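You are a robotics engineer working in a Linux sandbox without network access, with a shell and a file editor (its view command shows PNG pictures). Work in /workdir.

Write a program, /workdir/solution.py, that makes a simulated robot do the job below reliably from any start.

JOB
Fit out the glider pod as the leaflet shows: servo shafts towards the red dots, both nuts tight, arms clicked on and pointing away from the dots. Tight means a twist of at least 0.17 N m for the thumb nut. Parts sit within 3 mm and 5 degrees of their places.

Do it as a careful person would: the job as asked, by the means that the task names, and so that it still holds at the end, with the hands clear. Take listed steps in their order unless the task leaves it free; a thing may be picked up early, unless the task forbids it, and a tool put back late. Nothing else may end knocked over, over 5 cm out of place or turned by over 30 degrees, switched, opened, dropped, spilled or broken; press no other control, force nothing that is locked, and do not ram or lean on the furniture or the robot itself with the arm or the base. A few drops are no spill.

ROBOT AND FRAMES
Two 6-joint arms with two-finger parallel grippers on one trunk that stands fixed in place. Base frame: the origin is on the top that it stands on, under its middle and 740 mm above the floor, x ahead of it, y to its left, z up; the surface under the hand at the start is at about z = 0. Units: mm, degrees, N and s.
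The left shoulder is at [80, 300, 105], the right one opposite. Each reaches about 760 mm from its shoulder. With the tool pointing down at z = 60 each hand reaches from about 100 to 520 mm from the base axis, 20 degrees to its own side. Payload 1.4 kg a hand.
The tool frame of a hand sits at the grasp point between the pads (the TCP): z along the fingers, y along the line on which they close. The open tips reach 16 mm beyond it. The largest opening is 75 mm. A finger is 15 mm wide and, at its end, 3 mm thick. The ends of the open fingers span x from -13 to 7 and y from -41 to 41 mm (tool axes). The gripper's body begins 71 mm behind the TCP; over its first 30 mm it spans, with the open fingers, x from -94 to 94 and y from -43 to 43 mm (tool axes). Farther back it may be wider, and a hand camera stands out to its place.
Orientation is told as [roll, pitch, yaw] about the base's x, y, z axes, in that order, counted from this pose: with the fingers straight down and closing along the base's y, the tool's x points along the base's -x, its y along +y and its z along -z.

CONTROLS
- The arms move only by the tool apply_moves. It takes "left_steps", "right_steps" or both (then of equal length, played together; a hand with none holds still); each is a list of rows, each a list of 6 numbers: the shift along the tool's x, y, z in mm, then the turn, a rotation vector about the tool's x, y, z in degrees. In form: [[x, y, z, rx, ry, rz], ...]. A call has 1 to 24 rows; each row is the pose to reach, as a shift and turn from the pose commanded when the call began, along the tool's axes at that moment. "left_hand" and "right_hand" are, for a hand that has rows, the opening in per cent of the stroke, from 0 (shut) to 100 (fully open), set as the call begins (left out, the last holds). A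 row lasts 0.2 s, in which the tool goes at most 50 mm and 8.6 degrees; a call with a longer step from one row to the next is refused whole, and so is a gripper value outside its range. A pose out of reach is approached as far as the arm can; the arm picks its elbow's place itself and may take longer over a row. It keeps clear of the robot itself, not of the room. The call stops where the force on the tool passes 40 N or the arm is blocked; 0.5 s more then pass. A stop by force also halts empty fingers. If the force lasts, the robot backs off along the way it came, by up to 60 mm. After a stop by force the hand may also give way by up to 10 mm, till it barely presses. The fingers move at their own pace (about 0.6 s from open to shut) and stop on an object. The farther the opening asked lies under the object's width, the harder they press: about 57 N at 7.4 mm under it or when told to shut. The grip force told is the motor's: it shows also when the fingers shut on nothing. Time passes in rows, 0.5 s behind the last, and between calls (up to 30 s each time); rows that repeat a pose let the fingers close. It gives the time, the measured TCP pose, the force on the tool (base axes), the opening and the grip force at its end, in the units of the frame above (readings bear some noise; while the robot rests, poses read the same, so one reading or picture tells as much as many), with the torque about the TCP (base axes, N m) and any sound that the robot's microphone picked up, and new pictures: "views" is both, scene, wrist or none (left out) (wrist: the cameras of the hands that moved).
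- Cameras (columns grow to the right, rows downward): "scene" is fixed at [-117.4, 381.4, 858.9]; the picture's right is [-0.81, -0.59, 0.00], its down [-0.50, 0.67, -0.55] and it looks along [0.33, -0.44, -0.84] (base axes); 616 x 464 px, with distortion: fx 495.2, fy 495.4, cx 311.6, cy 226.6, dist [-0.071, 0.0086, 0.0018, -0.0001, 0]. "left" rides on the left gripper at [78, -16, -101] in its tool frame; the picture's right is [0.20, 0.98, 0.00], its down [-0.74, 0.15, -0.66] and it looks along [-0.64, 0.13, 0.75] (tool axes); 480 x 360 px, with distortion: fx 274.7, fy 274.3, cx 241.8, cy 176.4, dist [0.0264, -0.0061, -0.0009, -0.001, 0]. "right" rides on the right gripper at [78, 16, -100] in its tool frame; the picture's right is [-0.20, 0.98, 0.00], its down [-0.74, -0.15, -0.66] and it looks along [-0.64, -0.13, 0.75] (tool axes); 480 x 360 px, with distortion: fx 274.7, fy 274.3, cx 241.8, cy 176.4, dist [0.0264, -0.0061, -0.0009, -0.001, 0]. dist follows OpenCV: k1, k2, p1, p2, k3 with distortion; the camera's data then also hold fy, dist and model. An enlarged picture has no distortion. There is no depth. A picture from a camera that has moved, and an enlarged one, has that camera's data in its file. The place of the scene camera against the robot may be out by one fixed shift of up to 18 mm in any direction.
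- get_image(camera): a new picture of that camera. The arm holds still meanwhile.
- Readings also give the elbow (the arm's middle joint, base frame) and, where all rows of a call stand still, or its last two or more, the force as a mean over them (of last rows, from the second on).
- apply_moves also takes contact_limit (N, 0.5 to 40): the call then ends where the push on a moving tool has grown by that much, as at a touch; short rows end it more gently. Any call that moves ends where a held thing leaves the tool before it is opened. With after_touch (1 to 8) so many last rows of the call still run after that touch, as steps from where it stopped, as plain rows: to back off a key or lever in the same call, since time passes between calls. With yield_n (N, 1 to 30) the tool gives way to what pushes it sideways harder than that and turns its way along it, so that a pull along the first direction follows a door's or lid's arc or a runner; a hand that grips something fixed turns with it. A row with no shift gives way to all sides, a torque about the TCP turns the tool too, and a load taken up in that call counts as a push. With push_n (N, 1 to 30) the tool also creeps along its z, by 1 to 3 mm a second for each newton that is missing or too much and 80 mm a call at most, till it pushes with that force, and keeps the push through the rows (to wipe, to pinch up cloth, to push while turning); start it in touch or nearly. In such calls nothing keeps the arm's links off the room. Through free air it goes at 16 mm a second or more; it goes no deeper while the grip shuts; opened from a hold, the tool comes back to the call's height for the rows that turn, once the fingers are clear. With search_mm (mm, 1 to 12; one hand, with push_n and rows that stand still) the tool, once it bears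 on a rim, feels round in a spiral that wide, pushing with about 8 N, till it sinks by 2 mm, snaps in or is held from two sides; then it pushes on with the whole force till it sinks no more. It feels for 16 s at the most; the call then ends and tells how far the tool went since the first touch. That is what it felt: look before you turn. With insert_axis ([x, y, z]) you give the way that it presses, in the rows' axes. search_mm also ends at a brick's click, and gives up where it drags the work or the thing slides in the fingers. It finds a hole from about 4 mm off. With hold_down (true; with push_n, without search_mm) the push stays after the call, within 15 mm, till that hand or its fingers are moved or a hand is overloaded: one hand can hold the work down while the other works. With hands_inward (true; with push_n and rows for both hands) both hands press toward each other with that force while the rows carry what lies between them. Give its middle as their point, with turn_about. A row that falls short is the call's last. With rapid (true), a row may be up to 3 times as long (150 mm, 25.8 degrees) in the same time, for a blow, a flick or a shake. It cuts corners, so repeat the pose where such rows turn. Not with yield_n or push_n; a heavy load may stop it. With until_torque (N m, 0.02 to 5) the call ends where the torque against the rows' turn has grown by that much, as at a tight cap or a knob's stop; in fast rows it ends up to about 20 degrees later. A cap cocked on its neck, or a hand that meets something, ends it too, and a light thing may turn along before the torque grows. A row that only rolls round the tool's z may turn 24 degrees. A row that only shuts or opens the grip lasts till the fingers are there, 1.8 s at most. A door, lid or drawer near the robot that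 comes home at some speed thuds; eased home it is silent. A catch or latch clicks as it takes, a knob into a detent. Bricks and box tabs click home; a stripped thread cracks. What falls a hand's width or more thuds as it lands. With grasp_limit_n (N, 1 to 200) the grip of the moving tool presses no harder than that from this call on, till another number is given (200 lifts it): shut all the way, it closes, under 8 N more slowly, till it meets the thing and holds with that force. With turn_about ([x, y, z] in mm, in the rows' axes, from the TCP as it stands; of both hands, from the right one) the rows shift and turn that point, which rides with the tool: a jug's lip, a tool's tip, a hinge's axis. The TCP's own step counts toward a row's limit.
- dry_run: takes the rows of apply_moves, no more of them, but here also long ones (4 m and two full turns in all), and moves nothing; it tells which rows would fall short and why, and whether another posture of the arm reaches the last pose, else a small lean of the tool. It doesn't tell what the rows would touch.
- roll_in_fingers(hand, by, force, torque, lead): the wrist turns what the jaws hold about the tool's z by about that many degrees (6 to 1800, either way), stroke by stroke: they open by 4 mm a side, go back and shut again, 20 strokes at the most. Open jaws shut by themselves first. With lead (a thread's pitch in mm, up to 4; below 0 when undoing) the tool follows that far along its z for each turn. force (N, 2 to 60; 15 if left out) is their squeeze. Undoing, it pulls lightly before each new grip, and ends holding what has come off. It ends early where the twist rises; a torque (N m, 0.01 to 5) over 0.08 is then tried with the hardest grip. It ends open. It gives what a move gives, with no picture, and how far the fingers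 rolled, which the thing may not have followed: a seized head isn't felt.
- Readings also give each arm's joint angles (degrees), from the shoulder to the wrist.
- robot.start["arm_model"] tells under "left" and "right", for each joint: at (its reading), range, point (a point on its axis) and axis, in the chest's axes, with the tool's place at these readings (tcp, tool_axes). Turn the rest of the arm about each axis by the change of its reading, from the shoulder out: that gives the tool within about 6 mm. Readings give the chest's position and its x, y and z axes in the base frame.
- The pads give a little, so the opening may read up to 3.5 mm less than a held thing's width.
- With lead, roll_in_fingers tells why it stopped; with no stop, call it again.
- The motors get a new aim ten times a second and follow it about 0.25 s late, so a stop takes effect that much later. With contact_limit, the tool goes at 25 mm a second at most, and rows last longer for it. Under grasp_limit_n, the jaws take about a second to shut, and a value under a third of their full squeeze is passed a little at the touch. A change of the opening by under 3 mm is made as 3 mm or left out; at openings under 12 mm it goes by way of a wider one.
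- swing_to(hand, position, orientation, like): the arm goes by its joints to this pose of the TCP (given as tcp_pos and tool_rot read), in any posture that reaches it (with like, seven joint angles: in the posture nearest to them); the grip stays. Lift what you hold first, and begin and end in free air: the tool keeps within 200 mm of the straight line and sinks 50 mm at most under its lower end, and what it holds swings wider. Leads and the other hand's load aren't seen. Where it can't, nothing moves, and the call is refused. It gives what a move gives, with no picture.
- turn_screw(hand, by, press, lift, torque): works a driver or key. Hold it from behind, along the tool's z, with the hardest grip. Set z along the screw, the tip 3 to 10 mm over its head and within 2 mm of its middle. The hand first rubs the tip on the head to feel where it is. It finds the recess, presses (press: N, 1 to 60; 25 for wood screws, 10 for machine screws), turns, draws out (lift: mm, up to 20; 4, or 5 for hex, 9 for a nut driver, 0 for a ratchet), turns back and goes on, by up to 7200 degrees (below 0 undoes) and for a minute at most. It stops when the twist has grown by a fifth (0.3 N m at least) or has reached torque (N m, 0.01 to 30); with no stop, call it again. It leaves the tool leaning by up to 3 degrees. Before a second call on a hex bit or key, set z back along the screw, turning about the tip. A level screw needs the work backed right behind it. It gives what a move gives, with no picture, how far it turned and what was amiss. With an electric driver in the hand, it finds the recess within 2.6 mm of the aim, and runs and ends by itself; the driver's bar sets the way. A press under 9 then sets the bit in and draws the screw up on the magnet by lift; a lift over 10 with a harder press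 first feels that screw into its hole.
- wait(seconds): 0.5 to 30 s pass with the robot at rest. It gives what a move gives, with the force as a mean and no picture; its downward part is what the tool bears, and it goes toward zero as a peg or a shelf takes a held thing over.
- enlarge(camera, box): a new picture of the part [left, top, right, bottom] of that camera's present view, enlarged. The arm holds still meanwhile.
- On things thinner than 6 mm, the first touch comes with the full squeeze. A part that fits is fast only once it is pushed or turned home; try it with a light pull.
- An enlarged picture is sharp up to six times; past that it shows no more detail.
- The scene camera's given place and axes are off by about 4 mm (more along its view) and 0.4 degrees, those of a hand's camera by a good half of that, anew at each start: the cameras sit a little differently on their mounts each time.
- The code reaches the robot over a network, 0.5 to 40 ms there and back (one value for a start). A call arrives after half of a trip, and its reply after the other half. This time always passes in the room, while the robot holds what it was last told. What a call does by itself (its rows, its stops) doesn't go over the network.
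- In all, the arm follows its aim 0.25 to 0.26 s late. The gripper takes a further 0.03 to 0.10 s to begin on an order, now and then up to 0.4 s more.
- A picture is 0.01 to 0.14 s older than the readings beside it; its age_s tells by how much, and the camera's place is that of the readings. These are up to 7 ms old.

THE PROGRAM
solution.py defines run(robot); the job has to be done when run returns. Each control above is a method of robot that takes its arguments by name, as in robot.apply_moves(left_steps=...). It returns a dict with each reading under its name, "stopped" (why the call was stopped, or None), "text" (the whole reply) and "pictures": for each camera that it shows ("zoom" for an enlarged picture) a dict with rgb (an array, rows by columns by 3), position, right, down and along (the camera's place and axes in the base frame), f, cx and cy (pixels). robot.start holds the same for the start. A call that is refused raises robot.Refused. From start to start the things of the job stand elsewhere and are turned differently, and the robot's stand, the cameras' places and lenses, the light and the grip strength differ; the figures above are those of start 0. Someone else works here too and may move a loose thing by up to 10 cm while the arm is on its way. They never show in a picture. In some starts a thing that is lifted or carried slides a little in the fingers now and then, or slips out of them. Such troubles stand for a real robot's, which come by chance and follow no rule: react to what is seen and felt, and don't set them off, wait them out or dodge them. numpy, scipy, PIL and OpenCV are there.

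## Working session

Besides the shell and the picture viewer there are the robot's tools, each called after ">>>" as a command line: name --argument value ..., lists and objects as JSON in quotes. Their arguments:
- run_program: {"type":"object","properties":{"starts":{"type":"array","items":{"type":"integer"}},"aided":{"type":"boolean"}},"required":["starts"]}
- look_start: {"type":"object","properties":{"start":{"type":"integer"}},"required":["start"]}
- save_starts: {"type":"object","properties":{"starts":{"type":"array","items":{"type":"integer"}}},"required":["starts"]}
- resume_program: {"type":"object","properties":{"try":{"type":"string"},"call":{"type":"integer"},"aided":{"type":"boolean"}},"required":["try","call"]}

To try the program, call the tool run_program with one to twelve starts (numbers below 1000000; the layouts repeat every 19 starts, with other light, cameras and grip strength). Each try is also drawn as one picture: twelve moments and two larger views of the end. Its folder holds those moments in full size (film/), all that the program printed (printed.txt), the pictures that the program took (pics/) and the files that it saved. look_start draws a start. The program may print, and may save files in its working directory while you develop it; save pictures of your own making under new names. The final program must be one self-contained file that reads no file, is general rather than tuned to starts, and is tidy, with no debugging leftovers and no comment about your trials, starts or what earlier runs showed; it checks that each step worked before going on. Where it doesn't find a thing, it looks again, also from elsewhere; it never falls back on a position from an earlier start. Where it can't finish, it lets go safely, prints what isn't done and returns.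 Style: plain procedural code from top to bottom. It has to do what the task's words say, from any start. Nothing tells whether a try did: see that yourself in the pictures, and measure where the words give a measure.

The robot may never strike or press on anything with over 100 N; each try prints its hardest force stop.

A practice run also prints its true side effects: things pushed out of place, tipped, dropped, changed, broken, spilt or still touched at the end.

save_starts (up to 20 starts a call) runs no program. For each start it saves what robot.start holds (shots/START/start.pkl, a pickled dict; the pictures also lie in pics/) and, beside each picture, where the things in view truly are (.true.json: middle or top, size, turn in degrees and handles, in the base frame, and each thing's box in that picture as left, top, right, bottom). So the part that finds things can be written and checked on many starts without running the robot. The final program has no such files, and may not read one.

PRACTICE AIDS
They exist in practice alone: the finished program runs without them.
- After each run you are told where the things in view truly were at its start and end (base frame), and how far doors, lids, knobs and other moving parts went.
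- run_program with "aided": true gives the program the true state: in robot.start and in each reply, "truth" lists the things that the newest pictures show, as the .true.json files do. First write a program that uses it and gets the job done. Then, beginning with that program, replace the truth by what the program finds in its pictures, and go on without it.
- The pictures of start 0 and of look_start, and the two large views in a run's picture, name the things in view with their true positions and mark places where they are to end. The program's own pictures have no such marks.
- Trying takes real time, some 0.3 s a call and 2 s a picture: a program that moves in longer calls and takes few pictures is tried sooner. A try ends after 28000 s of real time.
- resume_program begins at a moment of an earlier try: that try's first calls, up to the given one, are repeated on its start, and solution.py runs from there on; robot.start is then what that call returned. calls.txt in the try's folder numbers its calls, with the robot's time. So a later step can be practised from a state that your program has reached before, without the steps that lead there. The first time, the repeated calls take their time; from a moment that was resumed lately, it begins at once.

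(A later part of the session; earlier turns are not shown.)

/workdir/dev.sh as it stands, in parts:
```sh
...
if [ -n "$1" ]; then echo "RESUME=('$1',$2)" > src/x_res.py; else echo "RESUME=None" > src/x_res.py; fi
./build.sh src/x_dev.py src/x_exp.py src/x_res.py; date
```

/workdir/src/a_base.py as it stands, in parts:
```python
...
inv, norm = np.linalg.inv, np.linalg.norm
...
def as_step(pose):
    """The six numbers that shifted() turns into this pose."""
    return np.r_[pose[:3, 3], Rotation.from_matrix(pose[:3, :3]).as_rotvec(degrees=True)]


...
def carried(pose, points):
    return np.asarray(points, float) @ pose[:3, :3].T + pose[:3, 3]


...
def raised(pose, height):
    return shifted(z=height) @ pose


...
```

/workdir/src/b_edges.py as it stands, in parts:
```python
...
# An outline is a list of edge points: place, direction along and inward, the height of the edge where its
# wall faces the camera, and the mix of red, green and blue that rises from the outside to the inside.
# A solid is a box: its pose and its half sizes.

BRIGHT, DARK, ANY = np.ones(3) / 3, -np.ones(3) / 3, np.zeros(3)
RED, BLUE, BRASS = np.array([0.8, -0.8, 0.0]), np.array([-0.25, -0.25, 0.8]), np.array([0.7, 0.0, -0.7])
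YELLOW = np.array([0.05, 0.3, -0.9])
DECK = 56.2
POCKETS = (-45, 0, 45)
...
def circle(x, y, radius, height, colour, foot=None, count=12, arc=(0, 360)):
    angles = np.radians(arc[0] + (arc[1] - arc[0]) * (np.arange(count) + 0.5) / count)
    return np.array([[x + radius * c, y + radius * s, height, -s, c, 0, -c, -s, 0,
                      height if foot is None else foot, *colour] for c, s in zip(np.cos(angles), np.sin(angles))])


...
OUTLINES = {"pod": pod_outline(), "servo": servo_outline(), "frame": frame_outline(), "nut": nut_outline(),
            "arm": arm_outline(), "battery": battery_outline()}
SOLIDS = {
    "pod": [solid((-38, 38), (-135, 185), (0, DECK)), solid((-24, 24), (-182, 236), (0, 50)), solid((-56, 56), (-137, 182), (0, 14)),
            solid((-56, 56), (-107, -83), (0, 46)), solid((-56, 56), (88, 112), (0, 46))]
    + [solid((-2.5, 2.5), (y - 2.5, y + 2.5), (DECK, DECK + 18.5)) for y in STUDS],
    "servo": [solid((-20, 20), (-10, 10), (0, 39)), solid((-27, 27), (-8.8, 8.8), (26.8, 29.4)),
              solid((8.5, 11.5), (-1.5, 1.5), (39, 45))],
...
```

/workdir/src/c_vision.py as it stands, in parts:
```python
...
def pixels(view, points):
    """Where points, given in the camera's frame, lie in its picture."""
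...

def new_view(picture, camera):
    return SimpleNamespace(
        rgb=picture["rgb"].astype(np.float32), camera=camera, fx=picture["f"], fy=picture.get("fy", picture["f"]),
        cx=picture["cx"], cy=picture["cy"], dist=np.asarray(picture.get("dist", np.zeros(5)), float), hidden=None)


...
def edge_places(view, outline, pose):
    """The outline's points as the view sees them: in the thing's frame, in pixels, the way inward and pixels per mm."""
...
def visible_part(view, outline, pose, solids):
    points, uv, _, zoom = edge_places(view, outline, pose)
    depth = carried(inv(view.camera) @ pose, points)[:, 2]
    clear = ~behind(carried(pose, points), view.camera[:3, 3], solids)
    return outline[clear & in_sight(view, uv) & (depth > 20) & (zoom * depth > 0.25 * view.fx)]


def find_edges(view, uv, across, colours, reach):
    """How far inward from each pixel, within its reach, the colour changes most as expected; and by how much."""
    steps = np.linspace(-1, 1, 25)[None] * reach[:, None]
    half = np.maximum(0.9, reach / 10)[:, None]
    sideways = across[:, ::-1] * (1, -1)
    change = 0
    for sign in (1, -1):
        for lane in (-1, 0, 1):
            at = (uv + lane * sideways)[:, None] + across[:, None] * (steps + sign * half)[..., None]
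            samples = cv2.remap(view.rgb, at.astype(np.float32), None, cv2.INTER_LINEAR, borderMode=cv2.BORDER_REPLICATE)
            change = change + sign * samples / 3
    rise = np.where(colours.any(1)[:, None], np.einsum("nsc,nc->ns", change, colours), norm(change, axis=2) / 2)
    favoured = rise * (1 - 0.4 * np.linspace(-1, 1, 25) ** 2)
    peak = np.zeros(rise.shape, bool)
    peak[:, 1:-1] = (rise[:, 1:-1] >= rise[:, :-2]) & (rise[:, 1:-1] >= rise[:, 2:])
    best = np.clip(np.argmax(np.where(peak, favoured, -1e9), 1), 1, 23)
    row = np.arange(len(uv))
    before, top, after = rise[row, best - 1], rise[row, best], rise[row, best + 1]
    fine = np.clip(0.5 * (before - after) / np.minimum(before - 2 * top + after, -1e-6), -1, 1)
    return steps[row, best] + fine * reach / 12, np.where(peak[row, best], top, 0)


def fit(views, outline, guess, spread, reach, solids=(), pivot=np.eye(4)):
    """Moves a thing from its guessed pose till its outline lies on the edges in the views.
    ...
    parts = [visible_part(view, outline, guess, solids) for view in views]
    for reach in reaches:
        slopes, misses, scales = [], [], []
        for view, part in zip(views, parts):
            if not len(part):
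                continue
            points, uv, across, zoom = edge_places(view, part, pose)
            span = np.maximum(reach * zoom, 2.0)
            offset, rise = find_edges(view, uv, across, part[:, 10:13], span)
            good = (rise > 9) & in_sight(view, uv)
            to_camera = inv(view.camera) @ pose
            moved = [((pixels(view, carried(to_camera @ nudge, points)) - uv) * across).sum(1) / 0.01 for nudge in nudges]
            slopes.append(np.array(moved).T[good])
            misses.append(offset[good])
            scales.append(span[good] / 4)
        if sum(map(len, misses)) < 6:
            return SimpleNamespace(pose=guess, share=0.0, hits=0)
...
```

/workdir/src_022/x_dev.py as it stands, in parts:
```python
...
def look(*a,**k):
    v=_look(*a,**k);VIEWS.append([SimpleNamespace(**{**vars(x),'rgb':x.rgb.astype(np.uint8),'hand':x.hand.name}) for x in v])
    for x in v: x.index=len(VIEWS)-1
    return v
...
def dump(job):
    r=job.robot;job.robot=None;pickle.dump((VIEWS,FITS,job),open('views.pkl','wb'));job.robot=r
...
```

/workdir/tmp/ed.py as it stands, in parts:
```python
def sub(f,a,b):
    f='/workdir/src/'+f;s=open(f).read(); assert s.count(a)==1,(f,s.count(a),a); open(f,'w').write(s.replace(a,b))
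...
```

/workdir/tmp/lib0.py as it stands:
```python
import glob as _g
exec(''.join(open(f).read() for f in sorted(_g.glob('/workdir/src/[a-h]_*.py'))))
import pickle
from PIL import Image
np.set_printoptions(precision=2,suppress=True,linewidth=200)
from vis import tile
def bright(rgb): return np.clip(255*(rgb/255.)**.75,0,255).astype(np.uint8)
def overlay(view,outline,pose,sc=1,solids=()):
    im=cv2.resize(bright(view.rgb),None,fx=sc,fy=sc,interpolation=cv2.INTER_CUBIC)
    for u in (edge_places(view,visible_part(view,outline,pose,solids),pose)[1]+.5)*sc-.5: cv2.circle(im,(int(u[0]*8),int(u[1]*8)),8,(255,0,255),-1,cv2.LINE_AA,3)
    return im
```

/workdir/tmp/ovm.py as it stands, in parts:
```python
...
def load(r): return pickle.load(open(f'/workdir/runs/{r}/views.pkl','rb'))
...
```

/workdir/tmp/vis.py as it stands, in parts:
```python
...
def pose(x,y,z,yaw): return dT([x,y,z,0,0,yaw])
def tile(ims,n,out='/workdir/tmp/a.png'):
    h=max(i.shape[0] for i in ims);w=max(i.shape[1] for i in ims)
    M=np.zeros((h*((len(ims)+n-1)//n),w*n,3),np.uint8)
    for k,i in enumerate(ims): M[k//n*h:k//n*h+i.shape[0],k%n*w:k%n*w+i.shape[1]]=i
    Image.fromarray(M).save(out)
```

```bash
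cd /workdir && ls shots | head -50 | tr '\n' ' '; python - <<'E'
import json,glob
for s in sorted(glob.glob('shots/*'),key=lambda s:int(s.split('/')[1])):
    seen={}
    for f in glob.glob(s+'/pics/*.true.json'):
        d=json.load(open(f))
        for t in (d if isinstance(d,list) else d.get('things',d)):
            seen[t['name']]=t
    n=int(s.split('/')[1])
    if n<19: print(n,[(k[:12],[round(x) for x in v.get('centre',v.get('middle',[]))]) for k,v in seen.items() if 'nut' in k])
E
cat tmp/ovm.py
```

```text
0 1 10 11 12 13 14 15 16 17 18 2 3 4 5 6 7 8 9 0 [('thumb nut', [226, -365, 7])]
1 [('thumb nut', [243, -318, 7])]
2 [('thumb nut', [472, -175, 7])]
3 [('thumb nut', [380, -350, 7])]
4 [('thumb nut', [221, -276, 7])]
5 [('thumb nut', [411, -44, 7])]
6 [('thumb nut', [52, -100, 7])]
7 [('thumb nut', [357, -166, 7])]
8 [('thumb nut', [205, -477, 7])]
9 [('thumb nut', [488, -92, 7])]
10 [('thumb nut', [475, -190, 7])]
11 [('thumb nut', [335, -179, 15])]
12 [('thumb nut', [498, -146, 7])]
13 [('thumb nut', [336, -123, 7])]
14 [('thumb nut', [227, -306, 15])]
15 [('thumb nut', [377, -219, 7])]
16 [('thumb nut', [467, -303, 7])]
17 [('thumb nut', [121, -199, 7])]
18 [('thumb nut', [268, -281, 15])]
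# ovm.py ncols scale RUN:view[:0|1] ...  overlays logged fits (last fit per view) from several runs
from lib0 import *
import sys,functools
@functools.lru_cache(1)
def load(r): return pickle.load(open(f'/workdir/runs/{r}/views.pkl','rb'))
ims=[]
for a in sys.argv[3:]:
    r,*ij=a.split(':');i,j=(list(map(int,ij))+[-1])[:2];V,F,_=load(r.replace('_','_start'));v=V[i][j];im=bright(v.rgb).copy()
    fs={f['who']:f for f in F if f['view']==i}
    for f,col in zip(fs.values(),[(255,0,255),(0,255,255),(255,128,0)]):
        v.camera=f['cams'][j]
        for u in edge_places(v,visible_part(v,f['outline'],f['guess'],f['solids']),f['pose'])[1]: cv2.circle(im,(int(u[0]*8),int(u[1]*8)),9,col,-1,cv2.LINE_AA,3)
    s=float(sys.argv[2]);im=cv2.resize(im,None,fx=s,fy=s,interpolation=cv2.INTER_AREA)
    cv2.putText(im,a,(3,14),0,0.5,(255,0,255),1);ims.append(im)
tile(ims,int(sys.argv[1]))
```

```bash
cd /workdir && python - <<'E'
import json,glob
for n in range(19):
    s='shots/%d'%n
    seen=[]
    for f in glob.glob(s+'/pics/*.true.json'):
        d=json.load(open(f))
        for t in (d if isinstance(d,list) else d.get('things',d)):
            if 'nut' in t['name']:
                c=[round(x) for x in t.get('centre',t.get('middle',[]))]
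                if c not in seen: seen.append(c)
    print(n,seen)
E
cd tmp && OMP_NUM_THREADS=1 python ovm.py 3 0.9 025_112:76 025_112:77 025_112:78 025_112:76:0 025_112:79 025_112:83
```

```text
0 [[404, -300, 7], [226, -365, 7]]
1 [[483, -55, 7], [243, -318, 7]]
2 [[191, -229, 7], [472, -175, 7]]
3 [[241, -278, 7], [380, -350, 7]]
4 [[466, -384, 7], [221, -276, 7]]
5 [[275, -360, 7], [411, -44, 7]]
6 [[356, 103, 7], [52, -100, 7]]
7 [[496, -155, 7], [357, -166, 7]]
8 [[104, -134, 7], [205, -477, 7]]
9 [[352, -281, 7], [488, -92, 7]]
10 [[475, -190, 7]]
11 [[335, -179, 15]]
12 [[149, -111, 7], [498, -146, 7]]
13 [[411, -247, 15], [336, -123, 7]]
14 [[227, -306, 15]]
15 [[365, -339, 7], [377, -219, 7]]
16 [[207, -399, 7], [467, -303, 7]]
17 [[121, -199, 7]]
18 [[206, -199, 7], [268, -281, 15]]
```

View /workdir/tmp/a.png

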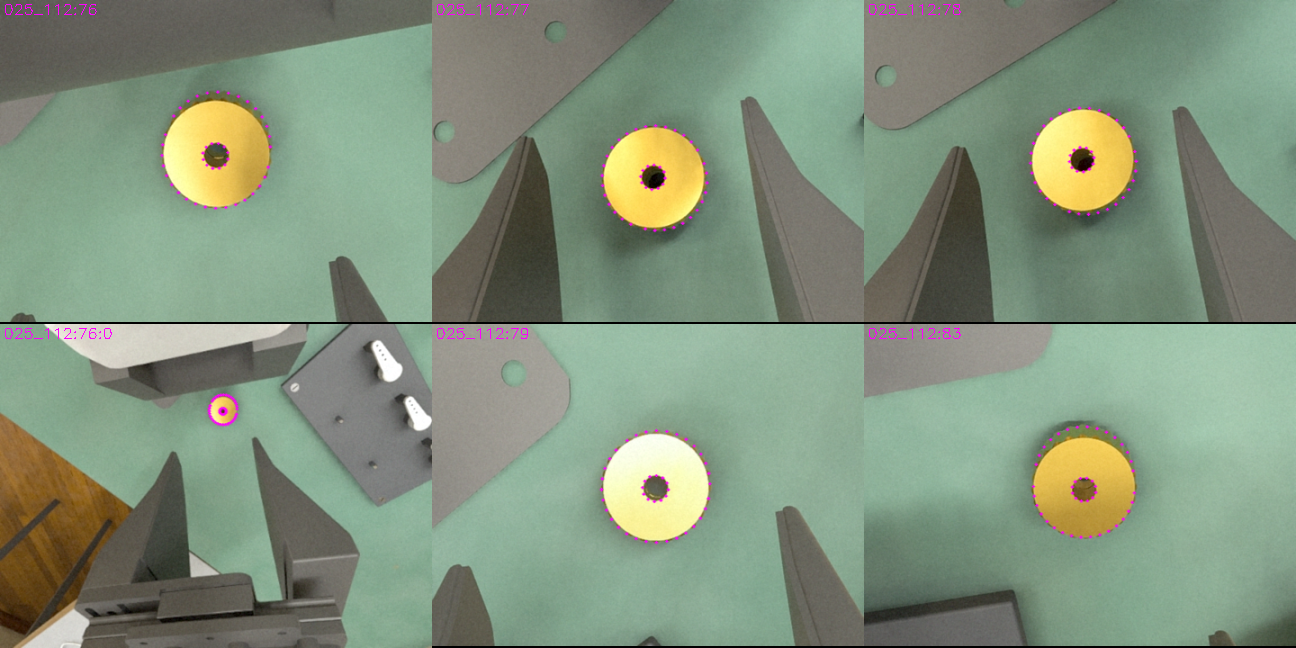

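```bash
cd /workdir/tmp && cat lib0.py && cat > nutset.py <<'E'
from lib0 import *
import glob
cases=[]
for r in sorted(glob.glob('/workdir/runs/02[2-5]_start*')):
    try: V,F,_=pickle.load(open(r+'/views.pkl','rb'))
    except Exception as e: print(r,e);continue
    done=set()
    for f in F:
        if len(f['outline'])==44 and abs(f['outline'][0,2]-13)<.01 and (f['view'],f['who']) not in done:
            done.add((f['view'],f['who']))
            cases.append(dict(run=r.split('/')[-1].replace('start',''),views=V[f['view']],**f))
pickle.dump(cases,open('nutcases.pkl','wb'))
import collections;print(collections.Counter(c['who'] for c in cases))
E
OMP_NUM_THREADS=1 python nutset.py; ls -la nutcases.pkl
```

```text
import glob as _g
exec(''.join(open(f).read() for f in sorted(_g.glob('/workdir/src/[a-h]_*.py'))))
import pickle
from PIL import Image
np.set_printoptions(precision=2,suppress=True,linewidth=200)
from vis import tile
def bright(rgb): return np.clip(255*(rgb/255.)**.75,0,255).astype(np.uint8)
def overlay(view,outline,pose,sc=1,solids=()):
    im=cv2.resize(bright(view.rgb),None,fx=sc,fy=sc,interpolation=cv2.INTER_CUBIC)
    for u in (edge_places(view,visible_part(view,outline,pose,solids),pose)[1]+.5)*sc-.5: cv2.circle(im,(int(u[0]*8),int(u[1]*8)),8,(255,0,255),-1,cv2.LINE_AA,3)
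    return im
/workdir/runs/023_start112 [Errno 2] No such file or directory: '/workdir/runs/023_start112/views.pkl'
Counter({'find_held': 270, 'find_again': 241, 'in_place': 62})
-rw-r--r-- 1 agent agent 791874763 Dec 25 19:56 nutcases.pkl
```

```bash
cd /workdir/tmp && cat > nutmos.py <<'E'
from lib0 import *
C=pickle.load(open('nutcases.pkl','rb'))
rng=np.random.default_rng(0);ims=[]
for who,n in (('find_held',36),('find_again',24),('in_place',12)):
    L=[c for c in C if c['who']==who]
    seen={}
    for c in L: seen.setdefault(c['run'],[]).append(c)
    pick=[]
    while len(pick)<n:
        for k in seen:
            if seen[k] and len(pick)<n: pick.append(seen[k].pop(rng.integers(len(seen[k]))))
    for c in pick:
        v=c['views'][-1];cam=c['cams'][-1]
        p=carried(inv(cam)@c['pose'],(0,0,9));u=pixels(v,p);s=19*v.fx/p[2]
        M=np.array([[55/s,0,55-u[0]*55/s],[0,55/s,55-u[1]*55/s]])
        im=cv2.warpAffine(bright(v.rgb),M,(110,110));cv2.putText(im,c['run'][4:],(1,10),0,0.35,(255,0,255),1);ims.append(im)
tile(ims,12)
E
OMP_NUM_THREADS=1 python nutmos.py
```

```text
(no output)
```

View /workdir/tmp/a.png

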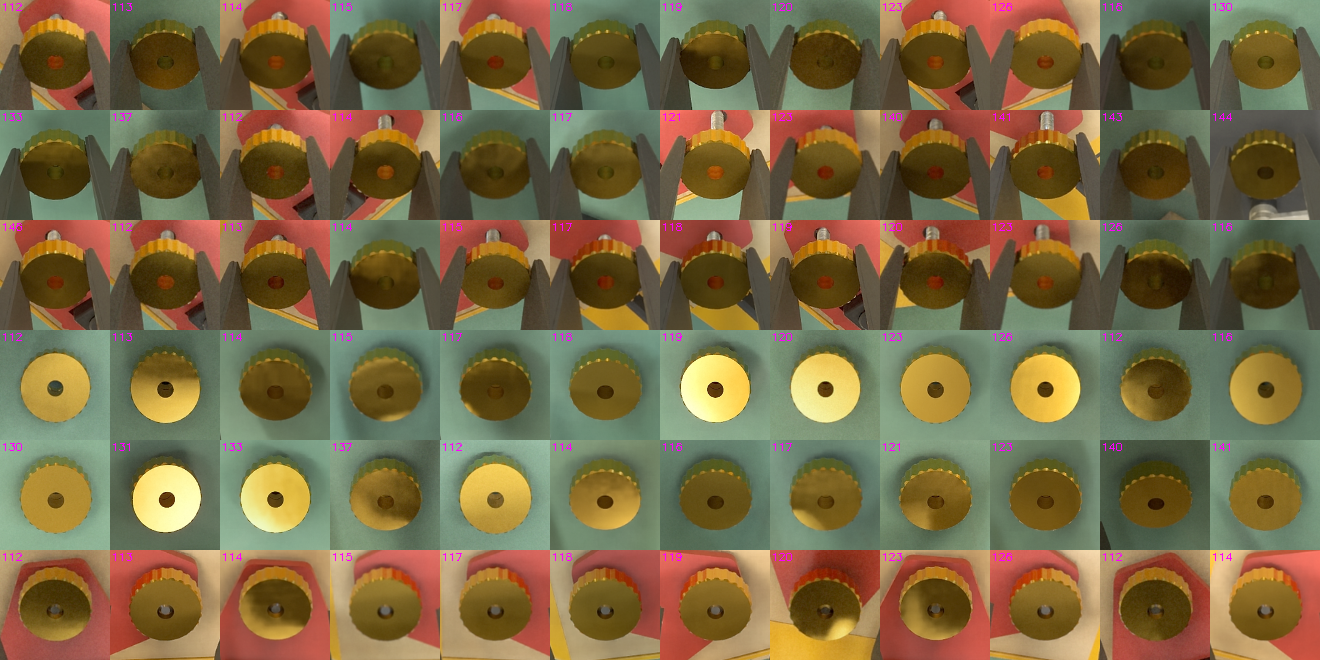

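```bash
cd /workdir/tmp && cp -r ../src ../src_025 && cat ed.py && python - <<'E'
from ed import *
sub('b_edges.py','''BRIGHT, DARK, ANY = np.ones(3) / 3, -np.ones(3) / 3, np.zeros(3)
RED, BLUE, BRASS = np.array([0.8, -0.8, 0.0]), np.array([-0.25, -0.25, 0.8]), np.array([0.7, 0.0, -0.7])
YELLOW = np.array([0.05, 0.3, -0.9])
''','''BRIGHT, DARK, ANY = np.array([1, 1, 1, 0]) / 3, np.array([-1, -1, -1, 0]) / 3, np.zeros(4)
RED, BLUE, BRASS = np.array([0.8, -0.8, 0, 0]), np.array([-0.25, -0.25, 0.8, 0]), np.array([0.7, 0, -0.7, 0])
YELLOW = np.array([0, 0, 0, 1])
''')
sub('b_edges.py','the mix of red, green and blue that rises','the mix of red, green, blue and yellowness that rises')
sub('c_vision.py','''def new_view(picture, camera):
    return SimpleNamespace(
        rgb=picture["rgb"].astype(np.float32), camera=camera, fx''','''def with_yellowness(rgb):
    """The picture with a fourth channel, in which brass stands out however light or dark it mirrors."""
    return np.dstack([rgb, 55 * np.log((rgb[..., 1] + 20) / (rgb[..., 2] + 20))])


def new_view(picture, camera):
    rgb = picture["rgb"].astype(np.float32)
    return SimpleNamespace(
        rgb=rgb, channels=with_yellowness(rgb), camera=camera, fx''')
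sub('c_vision.py','cv2.remap(view.rgb, at.astype','cv2.remap(view.channels, at.astype')
sub('c_vision.py','norm(change, axis=2) / 2','norm(change[..., :3], axis=2) / 2')
sub('c_vision.py','part[:, 10:13]','part[:, 10:]')
sub('x_dev.py',"'rgb':x.rgb.astype(np.uint8),","'rgb':x.rgb.astype(np.uint8),'channels':None,")
E
cat > t_nut.py <<'E'
from lib0 import *
import sys
C=pickle.load(open('nutcases.pkl','rb'))
def prep(c,off,gain):
    vs=[]
    for v,cam in zip(c['views'],c['cams']):
        rgb=v.rgb.astype(np.float32)
        vs.append(SimpleNamespace(**{**vars(v),'rgb':rgb,'camera':cam,'channels':np.dstack([rgb,gain*np.log((rgb[...,1]+off)/(rgb[...,2]+off))]),'hidden':None if c['who']=='find_held' else v.hidden}))
    return vs
OLD=np.array([0.05,0.3,-0.9,0])
def mk(col,r=12,foot=5.4): return np.vstack([circle(0,0,r,13,col,foot,count=32),circle(0,0,2.85,13,ANY)])
for name,o,off,gain in eval(sys.argv[1]):
    R={}
    for c in C:
        f=fit(prep(c,off,gain),o,c['guess'],c['spread'],c['reach'],c['solids'],c['pivot'])
        R.setdefault(c['who'],[]).append((f.share,f.pose[2,3],*as_step(inv(c['guess'])@f.pose)[:3]))
    print(name)
    for w,r in R.items():
        r=np.array(r);print('  ',w,'share',np.percentile(r[:,0],[0,2,10,50,90]),*(('z',np.percentile(r[:,1],[0,2,10,50,80,90,98,100])) if w!='find_held' else ('dxy',np.percentile(norm(r[:,2:4],axis=1),[50,90,98]))))
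    pickle.dump(R,open('nutres_%s.pkl'%name,'wb'))
E
OMP_NUM_THREADS=1 python t_nut.py "[('old',mk(OLD),20,55),('l20',mk(YELLOW),20,55),('l20b',mk(YELLOW),20,80),('l40',mk(YELLOW),40,110),('l8',mk(YELLOW),8,55)]"
```

```text
def sub(f,a,b):
    f='/workdir/src/'+f;s=open(f).read(); assert s.count(a)==1,(f,s.count(a),a); open(f,'w').write(s.replace(a,b))
def cut(f,a,z,b):
    f='/workdir/src/'+f;s=open(f).read(); i=s.index(a); j=s.index(z,i+1) if z else len(s); open(f,'w').write(s[:i]+b+s[j:])
old
   find_again share [0.   0.15 0.55 0.76 0.92] z [-3.99 -1.71 -0.26  3.21  6.83  8.17 10.2  13.33]
   find_held share [0.11 0.36 0.45 0.64 0.82] dxy [0.07 0.56 1.1 ]
   in_place share [0.18 0.28 0.51 0.77 0.85] z [61.77 61.79 61.93 62.27 62.46 62.86 63.71 64.15]
l20
   find_again share [0.   0.11 0.55 0.73 0.89] z [-4.44 -3.37 -1.99  1.97  5.63  6.75  8.11 10.48]
   find_held share [0.11 0.4  0.47 0.62 0.8 ] dxy [0.1  0.55 1.1 ]
   in_place share [0.49 0.55 0.64 0.8  0.89] z [61.48 61.55 61.82 62.13 62.44 62.68 63.73 64.15]
l20b
   find_again share [0.   0.13 0.58 0.75 0.89] z [-4.5  -3.13 -1.88  2.04  5.51  6.72  8.62 11.82]
   find_held share [0.11 0.42 0.5  0.64 0.81] dxy [0.11 0.56 1.1 ]
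   in_place share [0.49 0.54 0.65 0.8  0.89] z [61.48 61.55 61.82 62.13 62.45 62.69 63.73 64.13]
l40
   find_again share [0.   0.15 0.58 0.77 0.9 ] z [-4.23 -2.94 -1.45  2.09  5.31  6.47  8.78 10.92]
   find_held share [0.11 0.42 0.48 0.64 0.82] dxy [0.11 0.54 1.09]
   in_place share [0.55 0.57 0.66 0.83 0.91] z [61.51 61.59 61.85 62.15 62.49 62.69 63.71 63.94]
l8
   find_again share [0.   0.14 0.58 0.72 0.85] z [-4.64 -3.53 -2.31  1.7   5.68  6.87  8.63 13.79]
   find_held share [0.11 0.38 0.44 0.6  0.77] dxy [0.12 0.56 1.1 ]
   in_place share [0.4  0.47 0.56 0.74 0.84] z [61.41 61.51 61.79 62.11 62.42 62.71 63.77 64.3 ]
```

```bash
cd /workdir/tmp && cat > t_nut2.py <<'E'
exec(open('t_nut.py').read().split('for name,o')[0])
o=eval(sys.argv[1]);ims=[]
for c in C:
    vs=prep(c,40,110);f=fit(vs,o,c['guess'],c['spread'],c['reach'],c['solids'],c['pivot']);z=f.pose[2,3];who=c['who']
    if eval(sys.argv[2]):
        v=vs[-1];p=carried(inv(v.camera)@f.pose,(0,0,9));u=pixels(v,p);s=19*v.fx/p[2];H=82
        M=np.array([[H/s,0,H-u[0]*H/s],[0,H/s,H-u[1]*H/s]])
        im=cv2.warpAffine(bright(v.rgb),M,(2*H,2*H))
        for q in edge_places(v,visible_part(v,o,c['guess'],c['solids']),f.pose)[1]:
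            q=M@[*q,1];cv2.circle(im,(int(q[0]*8),int(q[1]*8)),7,(255,0,255),-1,cv2.LINE_AA,3)
        cv2.putText(im,'%s v%d z%.1f s%.2f'%(c['run'][2:],c['view'],z,f.share),(1,10),0,0.35,(255,255,255),1);ims.append(im)
print(len(ims));tile(ims[::max(1,len(ims)//40+1)],8)
E
OMP_NUM_THREADS=1 python t_nut2.py "mk(YELLOW)" "who=='find_again' and (3<z<7 or z<-2)"
```

```text
89
```

View /workdir/tmp/a.png

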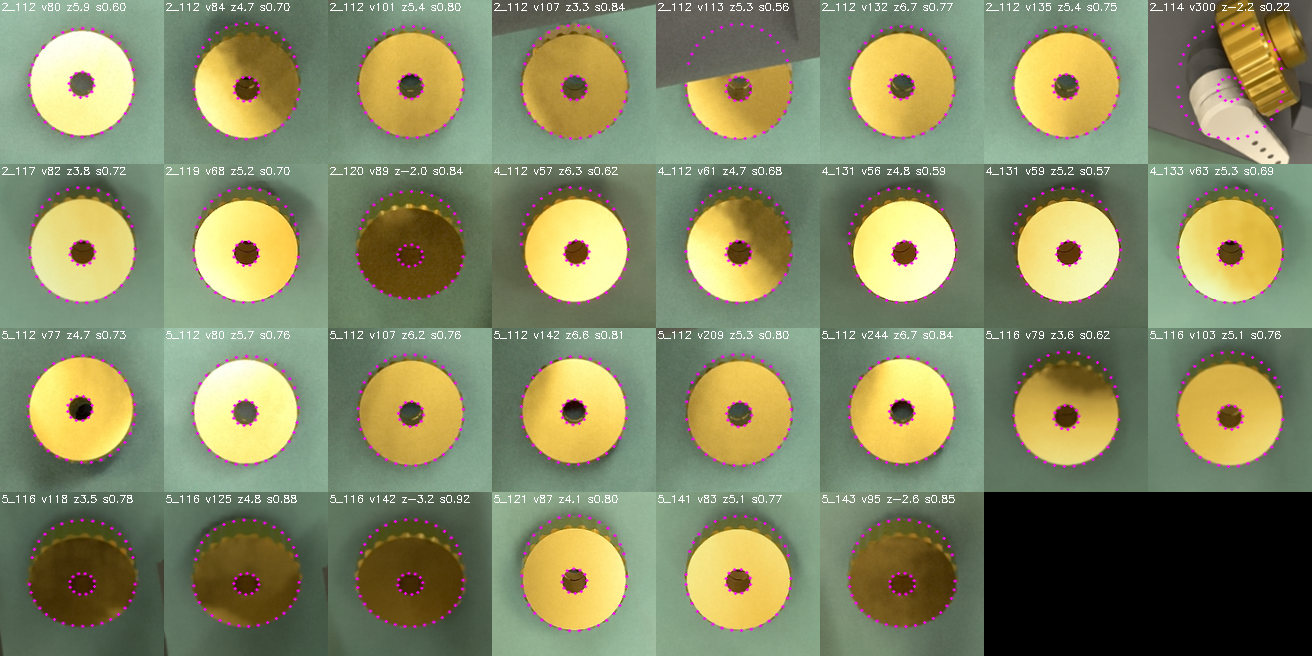

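```bash
cd /workdir/tmp && cat > t_nut3.py <<'E'
exec(open('t_nut.py').read().split('for name,o')[0])
o=mk(YELLOW);prev=None
for c in C:
    if c['who']!='find_again': continue
    vs=prep(c,40,110);f=fit(vs,o,c['guess'],c['spread'],c['reach'],c['solids'],c['pivot'])
    e=vs[0].camera[:3,3];p=carried(f.pose,(0,0,13));cur=(c['run'],c['view'],e,p,f.share,vs,f.pose)
    if prev and prev[0]==cur[0] and prev[1]==cur[1]-1 and norm(prev[2]-e)>40 and min(f.share,prev[4])>.5 and norm(p-prev[3])<15 and prev[2][2]>e[2]:
        d0=(prev[3]-prev[2])/norm(prev[3]-prev[2]);d1=(p-e)/norm(p-e)
        t=np.linalg.lstsq(np.c_[d0,-d1],e-prev[2],rcond=None)[0];a=prev[2]+t[0]*d0;b=e+t[1]*d1
        g=fit(prev[5]+vs,o,f.pose,c['spread'],4,c['solids'])
        print(c['run'],c['view'],np.round(p[:2]),'hover %.1f near %.1f tri %.1f gap %.1f ang %.0f joint %.1f sh %.2f'%(prev[3][2]-13,p[2]-13,b[2]-13,norm(a-b),np.degrees(np.arccos(d0@d1)),g.pose[2,3],g.share))
    prev=cur
E
OMP_NUM_THREADS=1 python t_nut3.py | awk 'NR%2'
```

```text
022_112 81 [ 126. -198.] hover 5.9 near 6.7 tri -20.9 gap 0.2 ang 2 joint 7.7 sh 0.53
022_112 85 [ 125. -197.] hover 4.7 near 0.7 tri 1.7 gap 0.4 ang 8 joint 0.3 sh 0.69
022_112 93 [ 127. -198.] hover 2.3 near 0.7 tri -0.2 gap 1.0 ang 10 joint 0.3 sh 0.63
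022_113 94 [ 183. -104.] hover 2.7 near -0.2 tri 2.9 gap 0.2 ang 7 joint 0.4 sh 0.82
022_114 96 [ 405. -295.] hover 2.6 near -1.7 tri -4.0 gap 0.4 ang 10 joint -3.1 sh 0.62
022_115 84 [474. -59.] hover 0.0 near -0.3 tri -3.9 gap 2.1 ang 15 joint -1.4 sh 0.47
022_117 83 [ 365. -354.] hover 3.8 near -0.1 tri -6.8 gap 0.7 ang 10 joint -3.7 sh 0.45
022_118 75 [ 471. -380.] hover -0.7 near 0.5 tri -0.0 gap 1.2 ang 9 joint 0.6 sh 0.62
022_119 69 [ 261. -363.] hover 5.2 near 1.8 tri -7.6 gap 0.5 ang 10 joint -4.8 sh 0.47
022_120 78 [354.  85.] hover 3.7 near -1.1 tri -1.2 gap 0.9 ang 11 joint -1.7 sh 0.63
022_123 74 [ 344. -292.] hover -1.2 near -0.1 tri -0.8 gap 0.1 ang 11 joint -0.3 sh 0.77
022_123 86 [360. -75.] hover -2.2 near -1.0 tri -1.9 gap 0.3 ang 12 joint -1.5 sh 0.82
022_126 84 [ 504. -162.] hover 3.6 near -0.6 tri 0.7 gap 0.6 ang 11 joint -0.7 sh 0.71
024_112 61 [ 125. -198.] hover 7.3 near 4.7 tri 3.0 gap 2.9 ang 29 joint 6.6 sh 0.40
024_116 57 [ 168. -209.] hover 2.7 near -0.9 tri -5.6 gap 0.2 ang 10 joint -3.8 sh 0.47
024_130 59 [ 200. -373.] hover 3.9 near 1.0 tri 1.0 gap 1.1 ang 11 joint 0.5 sh 0.72
024_131 60 [ 125. -198.] hover 5.2 near 4.7 tri 1.3 gap 0.9 ang 30 joint 2.8 sh 0.46
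024_133 59 [ 404. -295.] hover 3.9 near 0.3 tri -3.6 gap 0.9 ang 9 joint -2.4 sh 0.47
024_137 58 [ 469. -379.] hover 3.7 near 0.6 tri -1.1 gap 0.6 ang 12 joint -0.7 sh 0.63
025_112 77 [ 138. -357.] hover 4.0 near 4.7 tri -3.8 gap 0.8 ang 23 joint -2.8 sh 0.46
025_112 84 [ 127. -197.] hover -0.5 near -0.2 tri 0.4 gap 0.7 ang 11 joint -0.1 sh 0.68
025_112 142 [ 135. -356.] hover 5.8 near 6.6 tri -3.0 gap 0.1 ang 8 joint 3.2 sh 0.46
025_112 210 [ 135. -356.] hover 5.3 near 6.5 tri -4.9 gap 0.2 ang 8 joint 1.2 sh 0.45
025_114 74 [ 405. -295.] hover 0.9 near -2.3 tri -6.6 gap 0.0 ang 10 joint -3.9 sh 0.50
025_114 87 [287.  62.] hover -1.6 near -1.1 tri 1.9 gap 0.2 ang 10 joint 0.1 sh 0.74
025_116 87 [ 170. -207.] hover 4.1 near 0.1 tri -3.6 gap 0.7 ang 10 joint -1.6 sh 0.62
025_116 104 [ 172. -211.] hover 5.1 near 1.6 tri 0.8 gap 0.4 ang 10 joint 0.3 sh 0.72
025_116 120 [ 174. -211.] hover 6.1 near 3.6 tri 7.8 gap 0.5 ang 10 joint 4.9 sh 0.67
025_116 142 [ 451. -192.] hover -4.2 near -3.2 tri -1.6 gap 0.9 ang 10 joint -3.3 sh 0.59
025_117 70 [ 365. -354.] hover 2.2 near 0.2 tri -2.8 gap 0.8 ang 10 joint -1.9 sh 0.61
025_121 71 [ 356. -161.] hover -0.5 near 0.0 tri 1.9 gap 0.6 ang 11 joint 0.6 sh 0.74
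025_121 88 [389.  59.] hover 4.1 near 0.2 tri -1.6 gap 0.2 ang 13 joint -2.7 sh 0.59
025_123 82 [ 482. -104.] hover -2.2 near -0.9 tri 1.6 gap 0.5 ang 6 joint -1.1 sh 0.73
025_123 94 [182. -21.] hover 2.7 near -2.0 tri -2.9 gap 0.5 ang 9 joint -2.7 sh 0.56
025_140 81 [ 492. -148.] hover 1.4 near 2.2 tri -1.4 gap 0.5 ang 15 joint -0.3 sh 0.70
025_141 74 [ 108. -122.] hover 2.0 near -1.7 tri -3.4 gap 0.3 ang 11 joint -2.4 sh 0.69
025_143 83 [ 474. -208.] hover -2.9 near -0.4 tri -8.8 gap 0.1 ang 10 joint -7.1 sh 0.56
025_143 100 [ 196. -136.] hover -1.5 near -1.2 tri -1.2 gap 0.8 ang 8 joint -2.1 sh 0.64
025_144 74 [ 344. -168.] hover 9.6 near 7.5 tri 4.5 gap 1.1 ang 10 joint 5.5 sh 0.58
025_146 99 [ 399. -244.] hover 10.2 near 8.4 tri 7.9 gap 0.7 ang 7 joint 7.4 sh 0.71
```

```bash
cd /workdir && sed -n '384,403p' runs/025_start112/calls.txt | cut -c1-330; cat src/x_dry.py; python - <<'E'
import pickle
s=pickle.load(open('shots/17/start.pkl','rb'));m=s['arm_model']['right']
for k in m: print(k,m[k])
E
```

```text
384 378.9 s dry_run
385 380.9 s apply_moves
386 382.0 s wait
387 382.0 s get_image
388 382.0 s enlarge
389 384.2 s apply_moves
390 385.2 s wait
391 385.2 s get_image
392 385.2 s enlarge
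393 386.2 s apply_moves
394 387.2 s wait
395 387.2 s get_image
396 387.2 s enlarge
397 388.2 s apply_moves
398 389.3 s apply_moves
399 390.6 s apply_moves
400 392.2 s apply_moves
401 392.3 s dry_run
402 393.1 s apply_moves
403 393.2 s dry_run

def run(robot):
    job=new_job(robot);R=[]
    for hand in job.hands: park(job,hand) if 0 else follow(job,hand,between(hand,hand.joints,solve(hand,station(hand,-25,190,145,0))))
    for name,x,y in (('right',129,-355),('right',121,-199),('right',149,-111),('right',52,-100),('left',101,48),('left',129,-355)):
        hand=job.hands[name=='right']
        for lean in (0,-12,-24,-34,-45,-55,24,45):
            for turn in range(0,360,20):
                tool=shifted(x,y,4.5+0.08*abs(lean),rz=turn)@shifted(ry=-lean)@shifted(z=15)@DOWN
                q=solve(hand,tool,1);q2=solve(hand,raised(tool,18),1)
                if q is None or q2 is None: continue
                up=lifted(hand,tool)
                if up is None: up=q2
                path=[hand.joints+(up-hand.joints)*s for s in (.17,.33,.5,.67,.83,1)]+[q2,q]
                here=chain(hand,hand.joints)[0]
                rows=[as_step(inv(here)@chain(hand,j)[0]).tolist() for j in path]
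                try: r=robot.dry_run(**{name+'_steps':rows})
                except robot.Refused as e: r={'text':'REFUSED %s'%e}
                R.append((name,x,y,lean,turn,q,r))
    pickle.dump(R,open('R.pkl','wb'))
at [0.36, 26.38, 0.0, 73.21, 82.08, 89.76, 0.06]
range [[-148.0, 173.0], [-88.0, 118.0], [0.0, 0.0], [2.0, 175.0], [-88.0, 88.0], [2.0, 178.0], [-118.0, 118.0]]
point [[60.0, -300.0, -40.9], [80.0, -299.8, 0.0], [80.0, -299.8, 0.0], [197.3, -299.1, 236.6], [448.9, -297.5, 254.9], [486.2, -297.3, 179.8], [445.7, -297.4, 145.7]]
axis [[0.0, 0.0, 1.0], [-0.0063, 1.0, 0.0], [0.0, 0.0, 0.0], [-0.0063, 1.0, 0.0], [-0.0063, 1.0, 0.0], [-0.9996, -0.0063, 0.0292], [-0.0292, 0.0039, -0.9996]]
slides [False, False, False, False, False, False, False]
tcp [397.9, -297.1, 16.0]
tool_axes [[-0.9996, -0.0052, 0.0292], [-0.0051, 1.0, 0.0041], [-0.0292, 0.0039, -0.9996]]
```

```bash
cd /workdir/tmp && python - <<'E'
from ed import *
sub('c_vision.py','55 * np.log((rgb[..., 1] + 20) / (rgb[..., 2] + 20))','110 * np.log((rgb[..., 1] + 40) / (rgb[..., 2] + 40))')
E
OMP_NUM_THREADS=1 python t_nut2.py "mk(YELLOW)" "f.share<(0.46 if who=='find_held' else 0.56)"
```

```text
39
```

View /workdir/tmp/a.png

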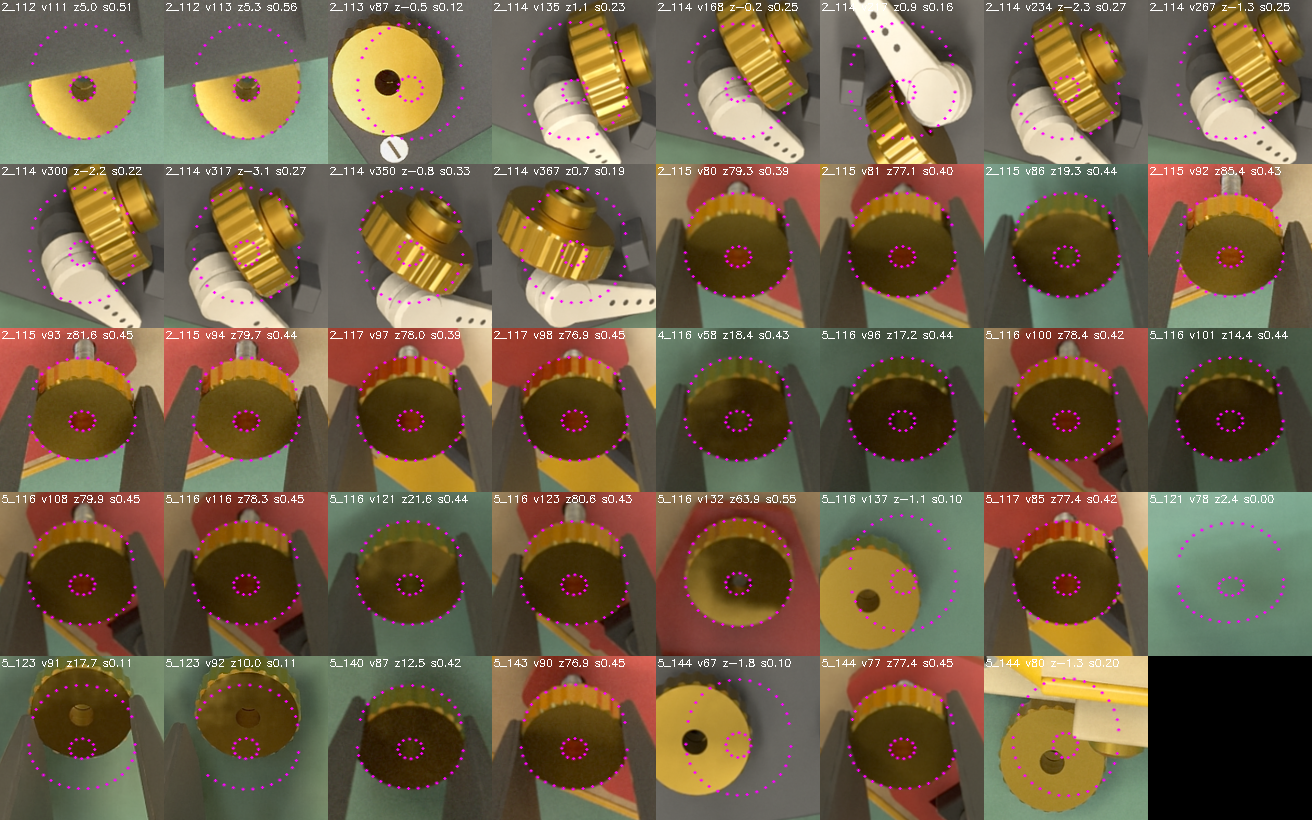

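```bash
cd /workdir && python - <<'E'
import glob,re,numpy as np
for r in sorted(glob.glob('runs/02[25]_start*')):
    way='';L=open(r+'/log.txt').read().split('\n')
    for i,l in enumerate(L):
        if l.startswith('WAY'): way=' '.join(l.split()[1:7])
        m=re.match(r'\s+v(\d+) find_held sh (\S+) (\d+) \[(.*)\]',l)
        if m:
            s=np.array(m[4].split(),float)
            nxt=L[i+1]
            if ('v%s find_held'%m[1]) in nxt: continue
            if np.linalg.norm(s[:3])>2.8 or abs(s[3:]).max()>4 or float(m[2])<0.35: print(r[5:8],r[-3:],way,'v'+m[1],m[2],s.round(1))
E
```

```text
022 120 #653 arm right 11.60 0 True v101 0.74 [ 0.  -0.1 -0.  -0.   0.   4.1]
022 126 #239 frame left 56 0 True v66 0.88 [ 0.1 -0.   0.4  0.2 -4.8  0. ]
022 126 #750 arm left 11.60 24 True v119 0.67 [-1.5 -0.4 -0.1 -0.  -0.6 -7. ]
025 116 #506 nut right 24 0 True v91 0.25 [-0.1 -0.1  0.2 -0.2  0.8  0. ]
025 116 #893 nut right 24 0 True v123 0.34 [-1.4 -0.2  1.9 -0.2 -1.6 -0.1]
025 117 #154 servo right 20 0 True v39 0.92 [-0.4 -0.1  7.6  1.2 -0.4 -0.2]
025 117 #867 arm right 11.60 -24 True v116 0.70 [-2.4 -0.3  4.5  0.3 -1.7 -1.3]
025 121 #826 battery right 29 24 True v126 0.61 [-6.4 -0.   6.8 -0.1 -1.7  0.1]
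025 123 #434 nut right 24 0 True v83 0.81 [ 0.5  0.1 -3.2 -0.   0.7 -0. ]
025 123 #434 nut right 24 0 True v84 0.75 [-1.4 -0.3  4.1  0.6 -3.2 -0. ]
025 123 #656 nut right 24 0 False v91 0.11 [ 1.7 -0.3 -1.1 -0.   1.6  0. ]
```

```bash
cd /workdir/tmp && cat > t_slid.py <<'E'
from lib0 import *
ims=[]
for r,i in (('025_start121',126),('025_start121',127),('025_start123',91),('025_start123',92),('025_start117',39),('025_start117',116)):
    V,F,_=pickle.load(open(f'/workdir/runs/{r}/views.pkl','rb'))
    fs=[f for f in F if f['view']==i and f['who']=='find_held']
    if not fs: print(r,i,'none');continue
    c=fs[0];kind=[k for k,o in OUTLINES.items() if len(o)==len(c['outline'])][-1]
    vs=[SimpleNamespace(**{**vars(v),'rgb':v.rgb.astype(np.float32),'camera':cam,'channels':with_yellowness(v.rgb.astype(np.float32)),'hidden':None}) for v,cam in zip(V[i],c['cams'])]
    best=None
    for sunk in (0,6,12):
        g=raised(c['guess'],-sunk)
        f=fit(vs,OUTLINES[kind],g,(4,1,4,1,8,4),6,[(g@p,h) for p,h in SOLIDS[kind]],c['pivot'])
        print(r,i,kind,sunk,round(f.share,2),as_step(inv(c['guess']@c['pivot'])@f.pose@c['pivot']),(f.pose-c['guess'])[:3,3])
        if best is None or f.share>best.share: best=f
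    ims.append(overlay(vs[-1],OUTLINES[kind],best.pose,0.8))
tile(ims,3)
E
OMP_NUM_THREADS=1 python t_slid.py
```

```text
025_start121 126 battery 0 0.61 [-6.4  -0.    6.82 -0.09 -1.72  0.07] [-0.17  9.31 -3.64]
025_start121 126 battery 6 1.0 [ 1.1  -0.04  3.83  0.12 -1.09  0.15] [ 0.05  0.98 -3.92]
025_start121 126 battery 12 0.68 [11.06  0.05 -0.63  0.1   6.77  1.43] [ -0.08 -13.22  -3.86]
025_start121 127 none
025_start123 91 nut 0 0.11 [ 1.03 -0.54 -0.25 -0.03 -0.17  0.08] [ 0.88 -0.73  0.26]
025_start123 91 nut 6 0.73 [ 4.27 -0.09  8.12 -0.01 -2.95  0.02] [ 1.55 -3.45 -8.09]
025_start123 91 nut 12 0.73 [ 4.06 -0.12  8.43 -0.19 -3.37  0.03] [ 1.44 -3.19 -8.39]
025_start123 92 none
025_start117 39 servo 0 0.93 [-0.5  -0.13  7.63  1.17 -0.51 -0.19] [ 0.72 -0.84 -7.63]
025_start117 39 servo 6 0.93 [-0.49 -0.13  7.63  1.16 -0.45 -0.18] [ 0.68 -0.83 -7.64]
025_start117 39 servo 12 0.93 [-0.53 -0.13  7.68  1.15 -0.5  -0.18] [ 0.74 -0.83 -7.68]
025_start117 116 arm 0 0.7 [-2.37 -0.27  4.49  0.34 -1.69 -1.33] [ 0.59 -0.27 -5.12]
025_start117 116 arm 6 0.7 [-2.46 -0.27  4.63  0.3  -1.91 -1.46] [ 0.66 -0.26 -5.29]
025_start117 116 arm 12 0.7 [-2.57 -0.3   4.8   0.29 -1.68 -1.4 ] [ 0.64 -0.29 -5.49]
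```

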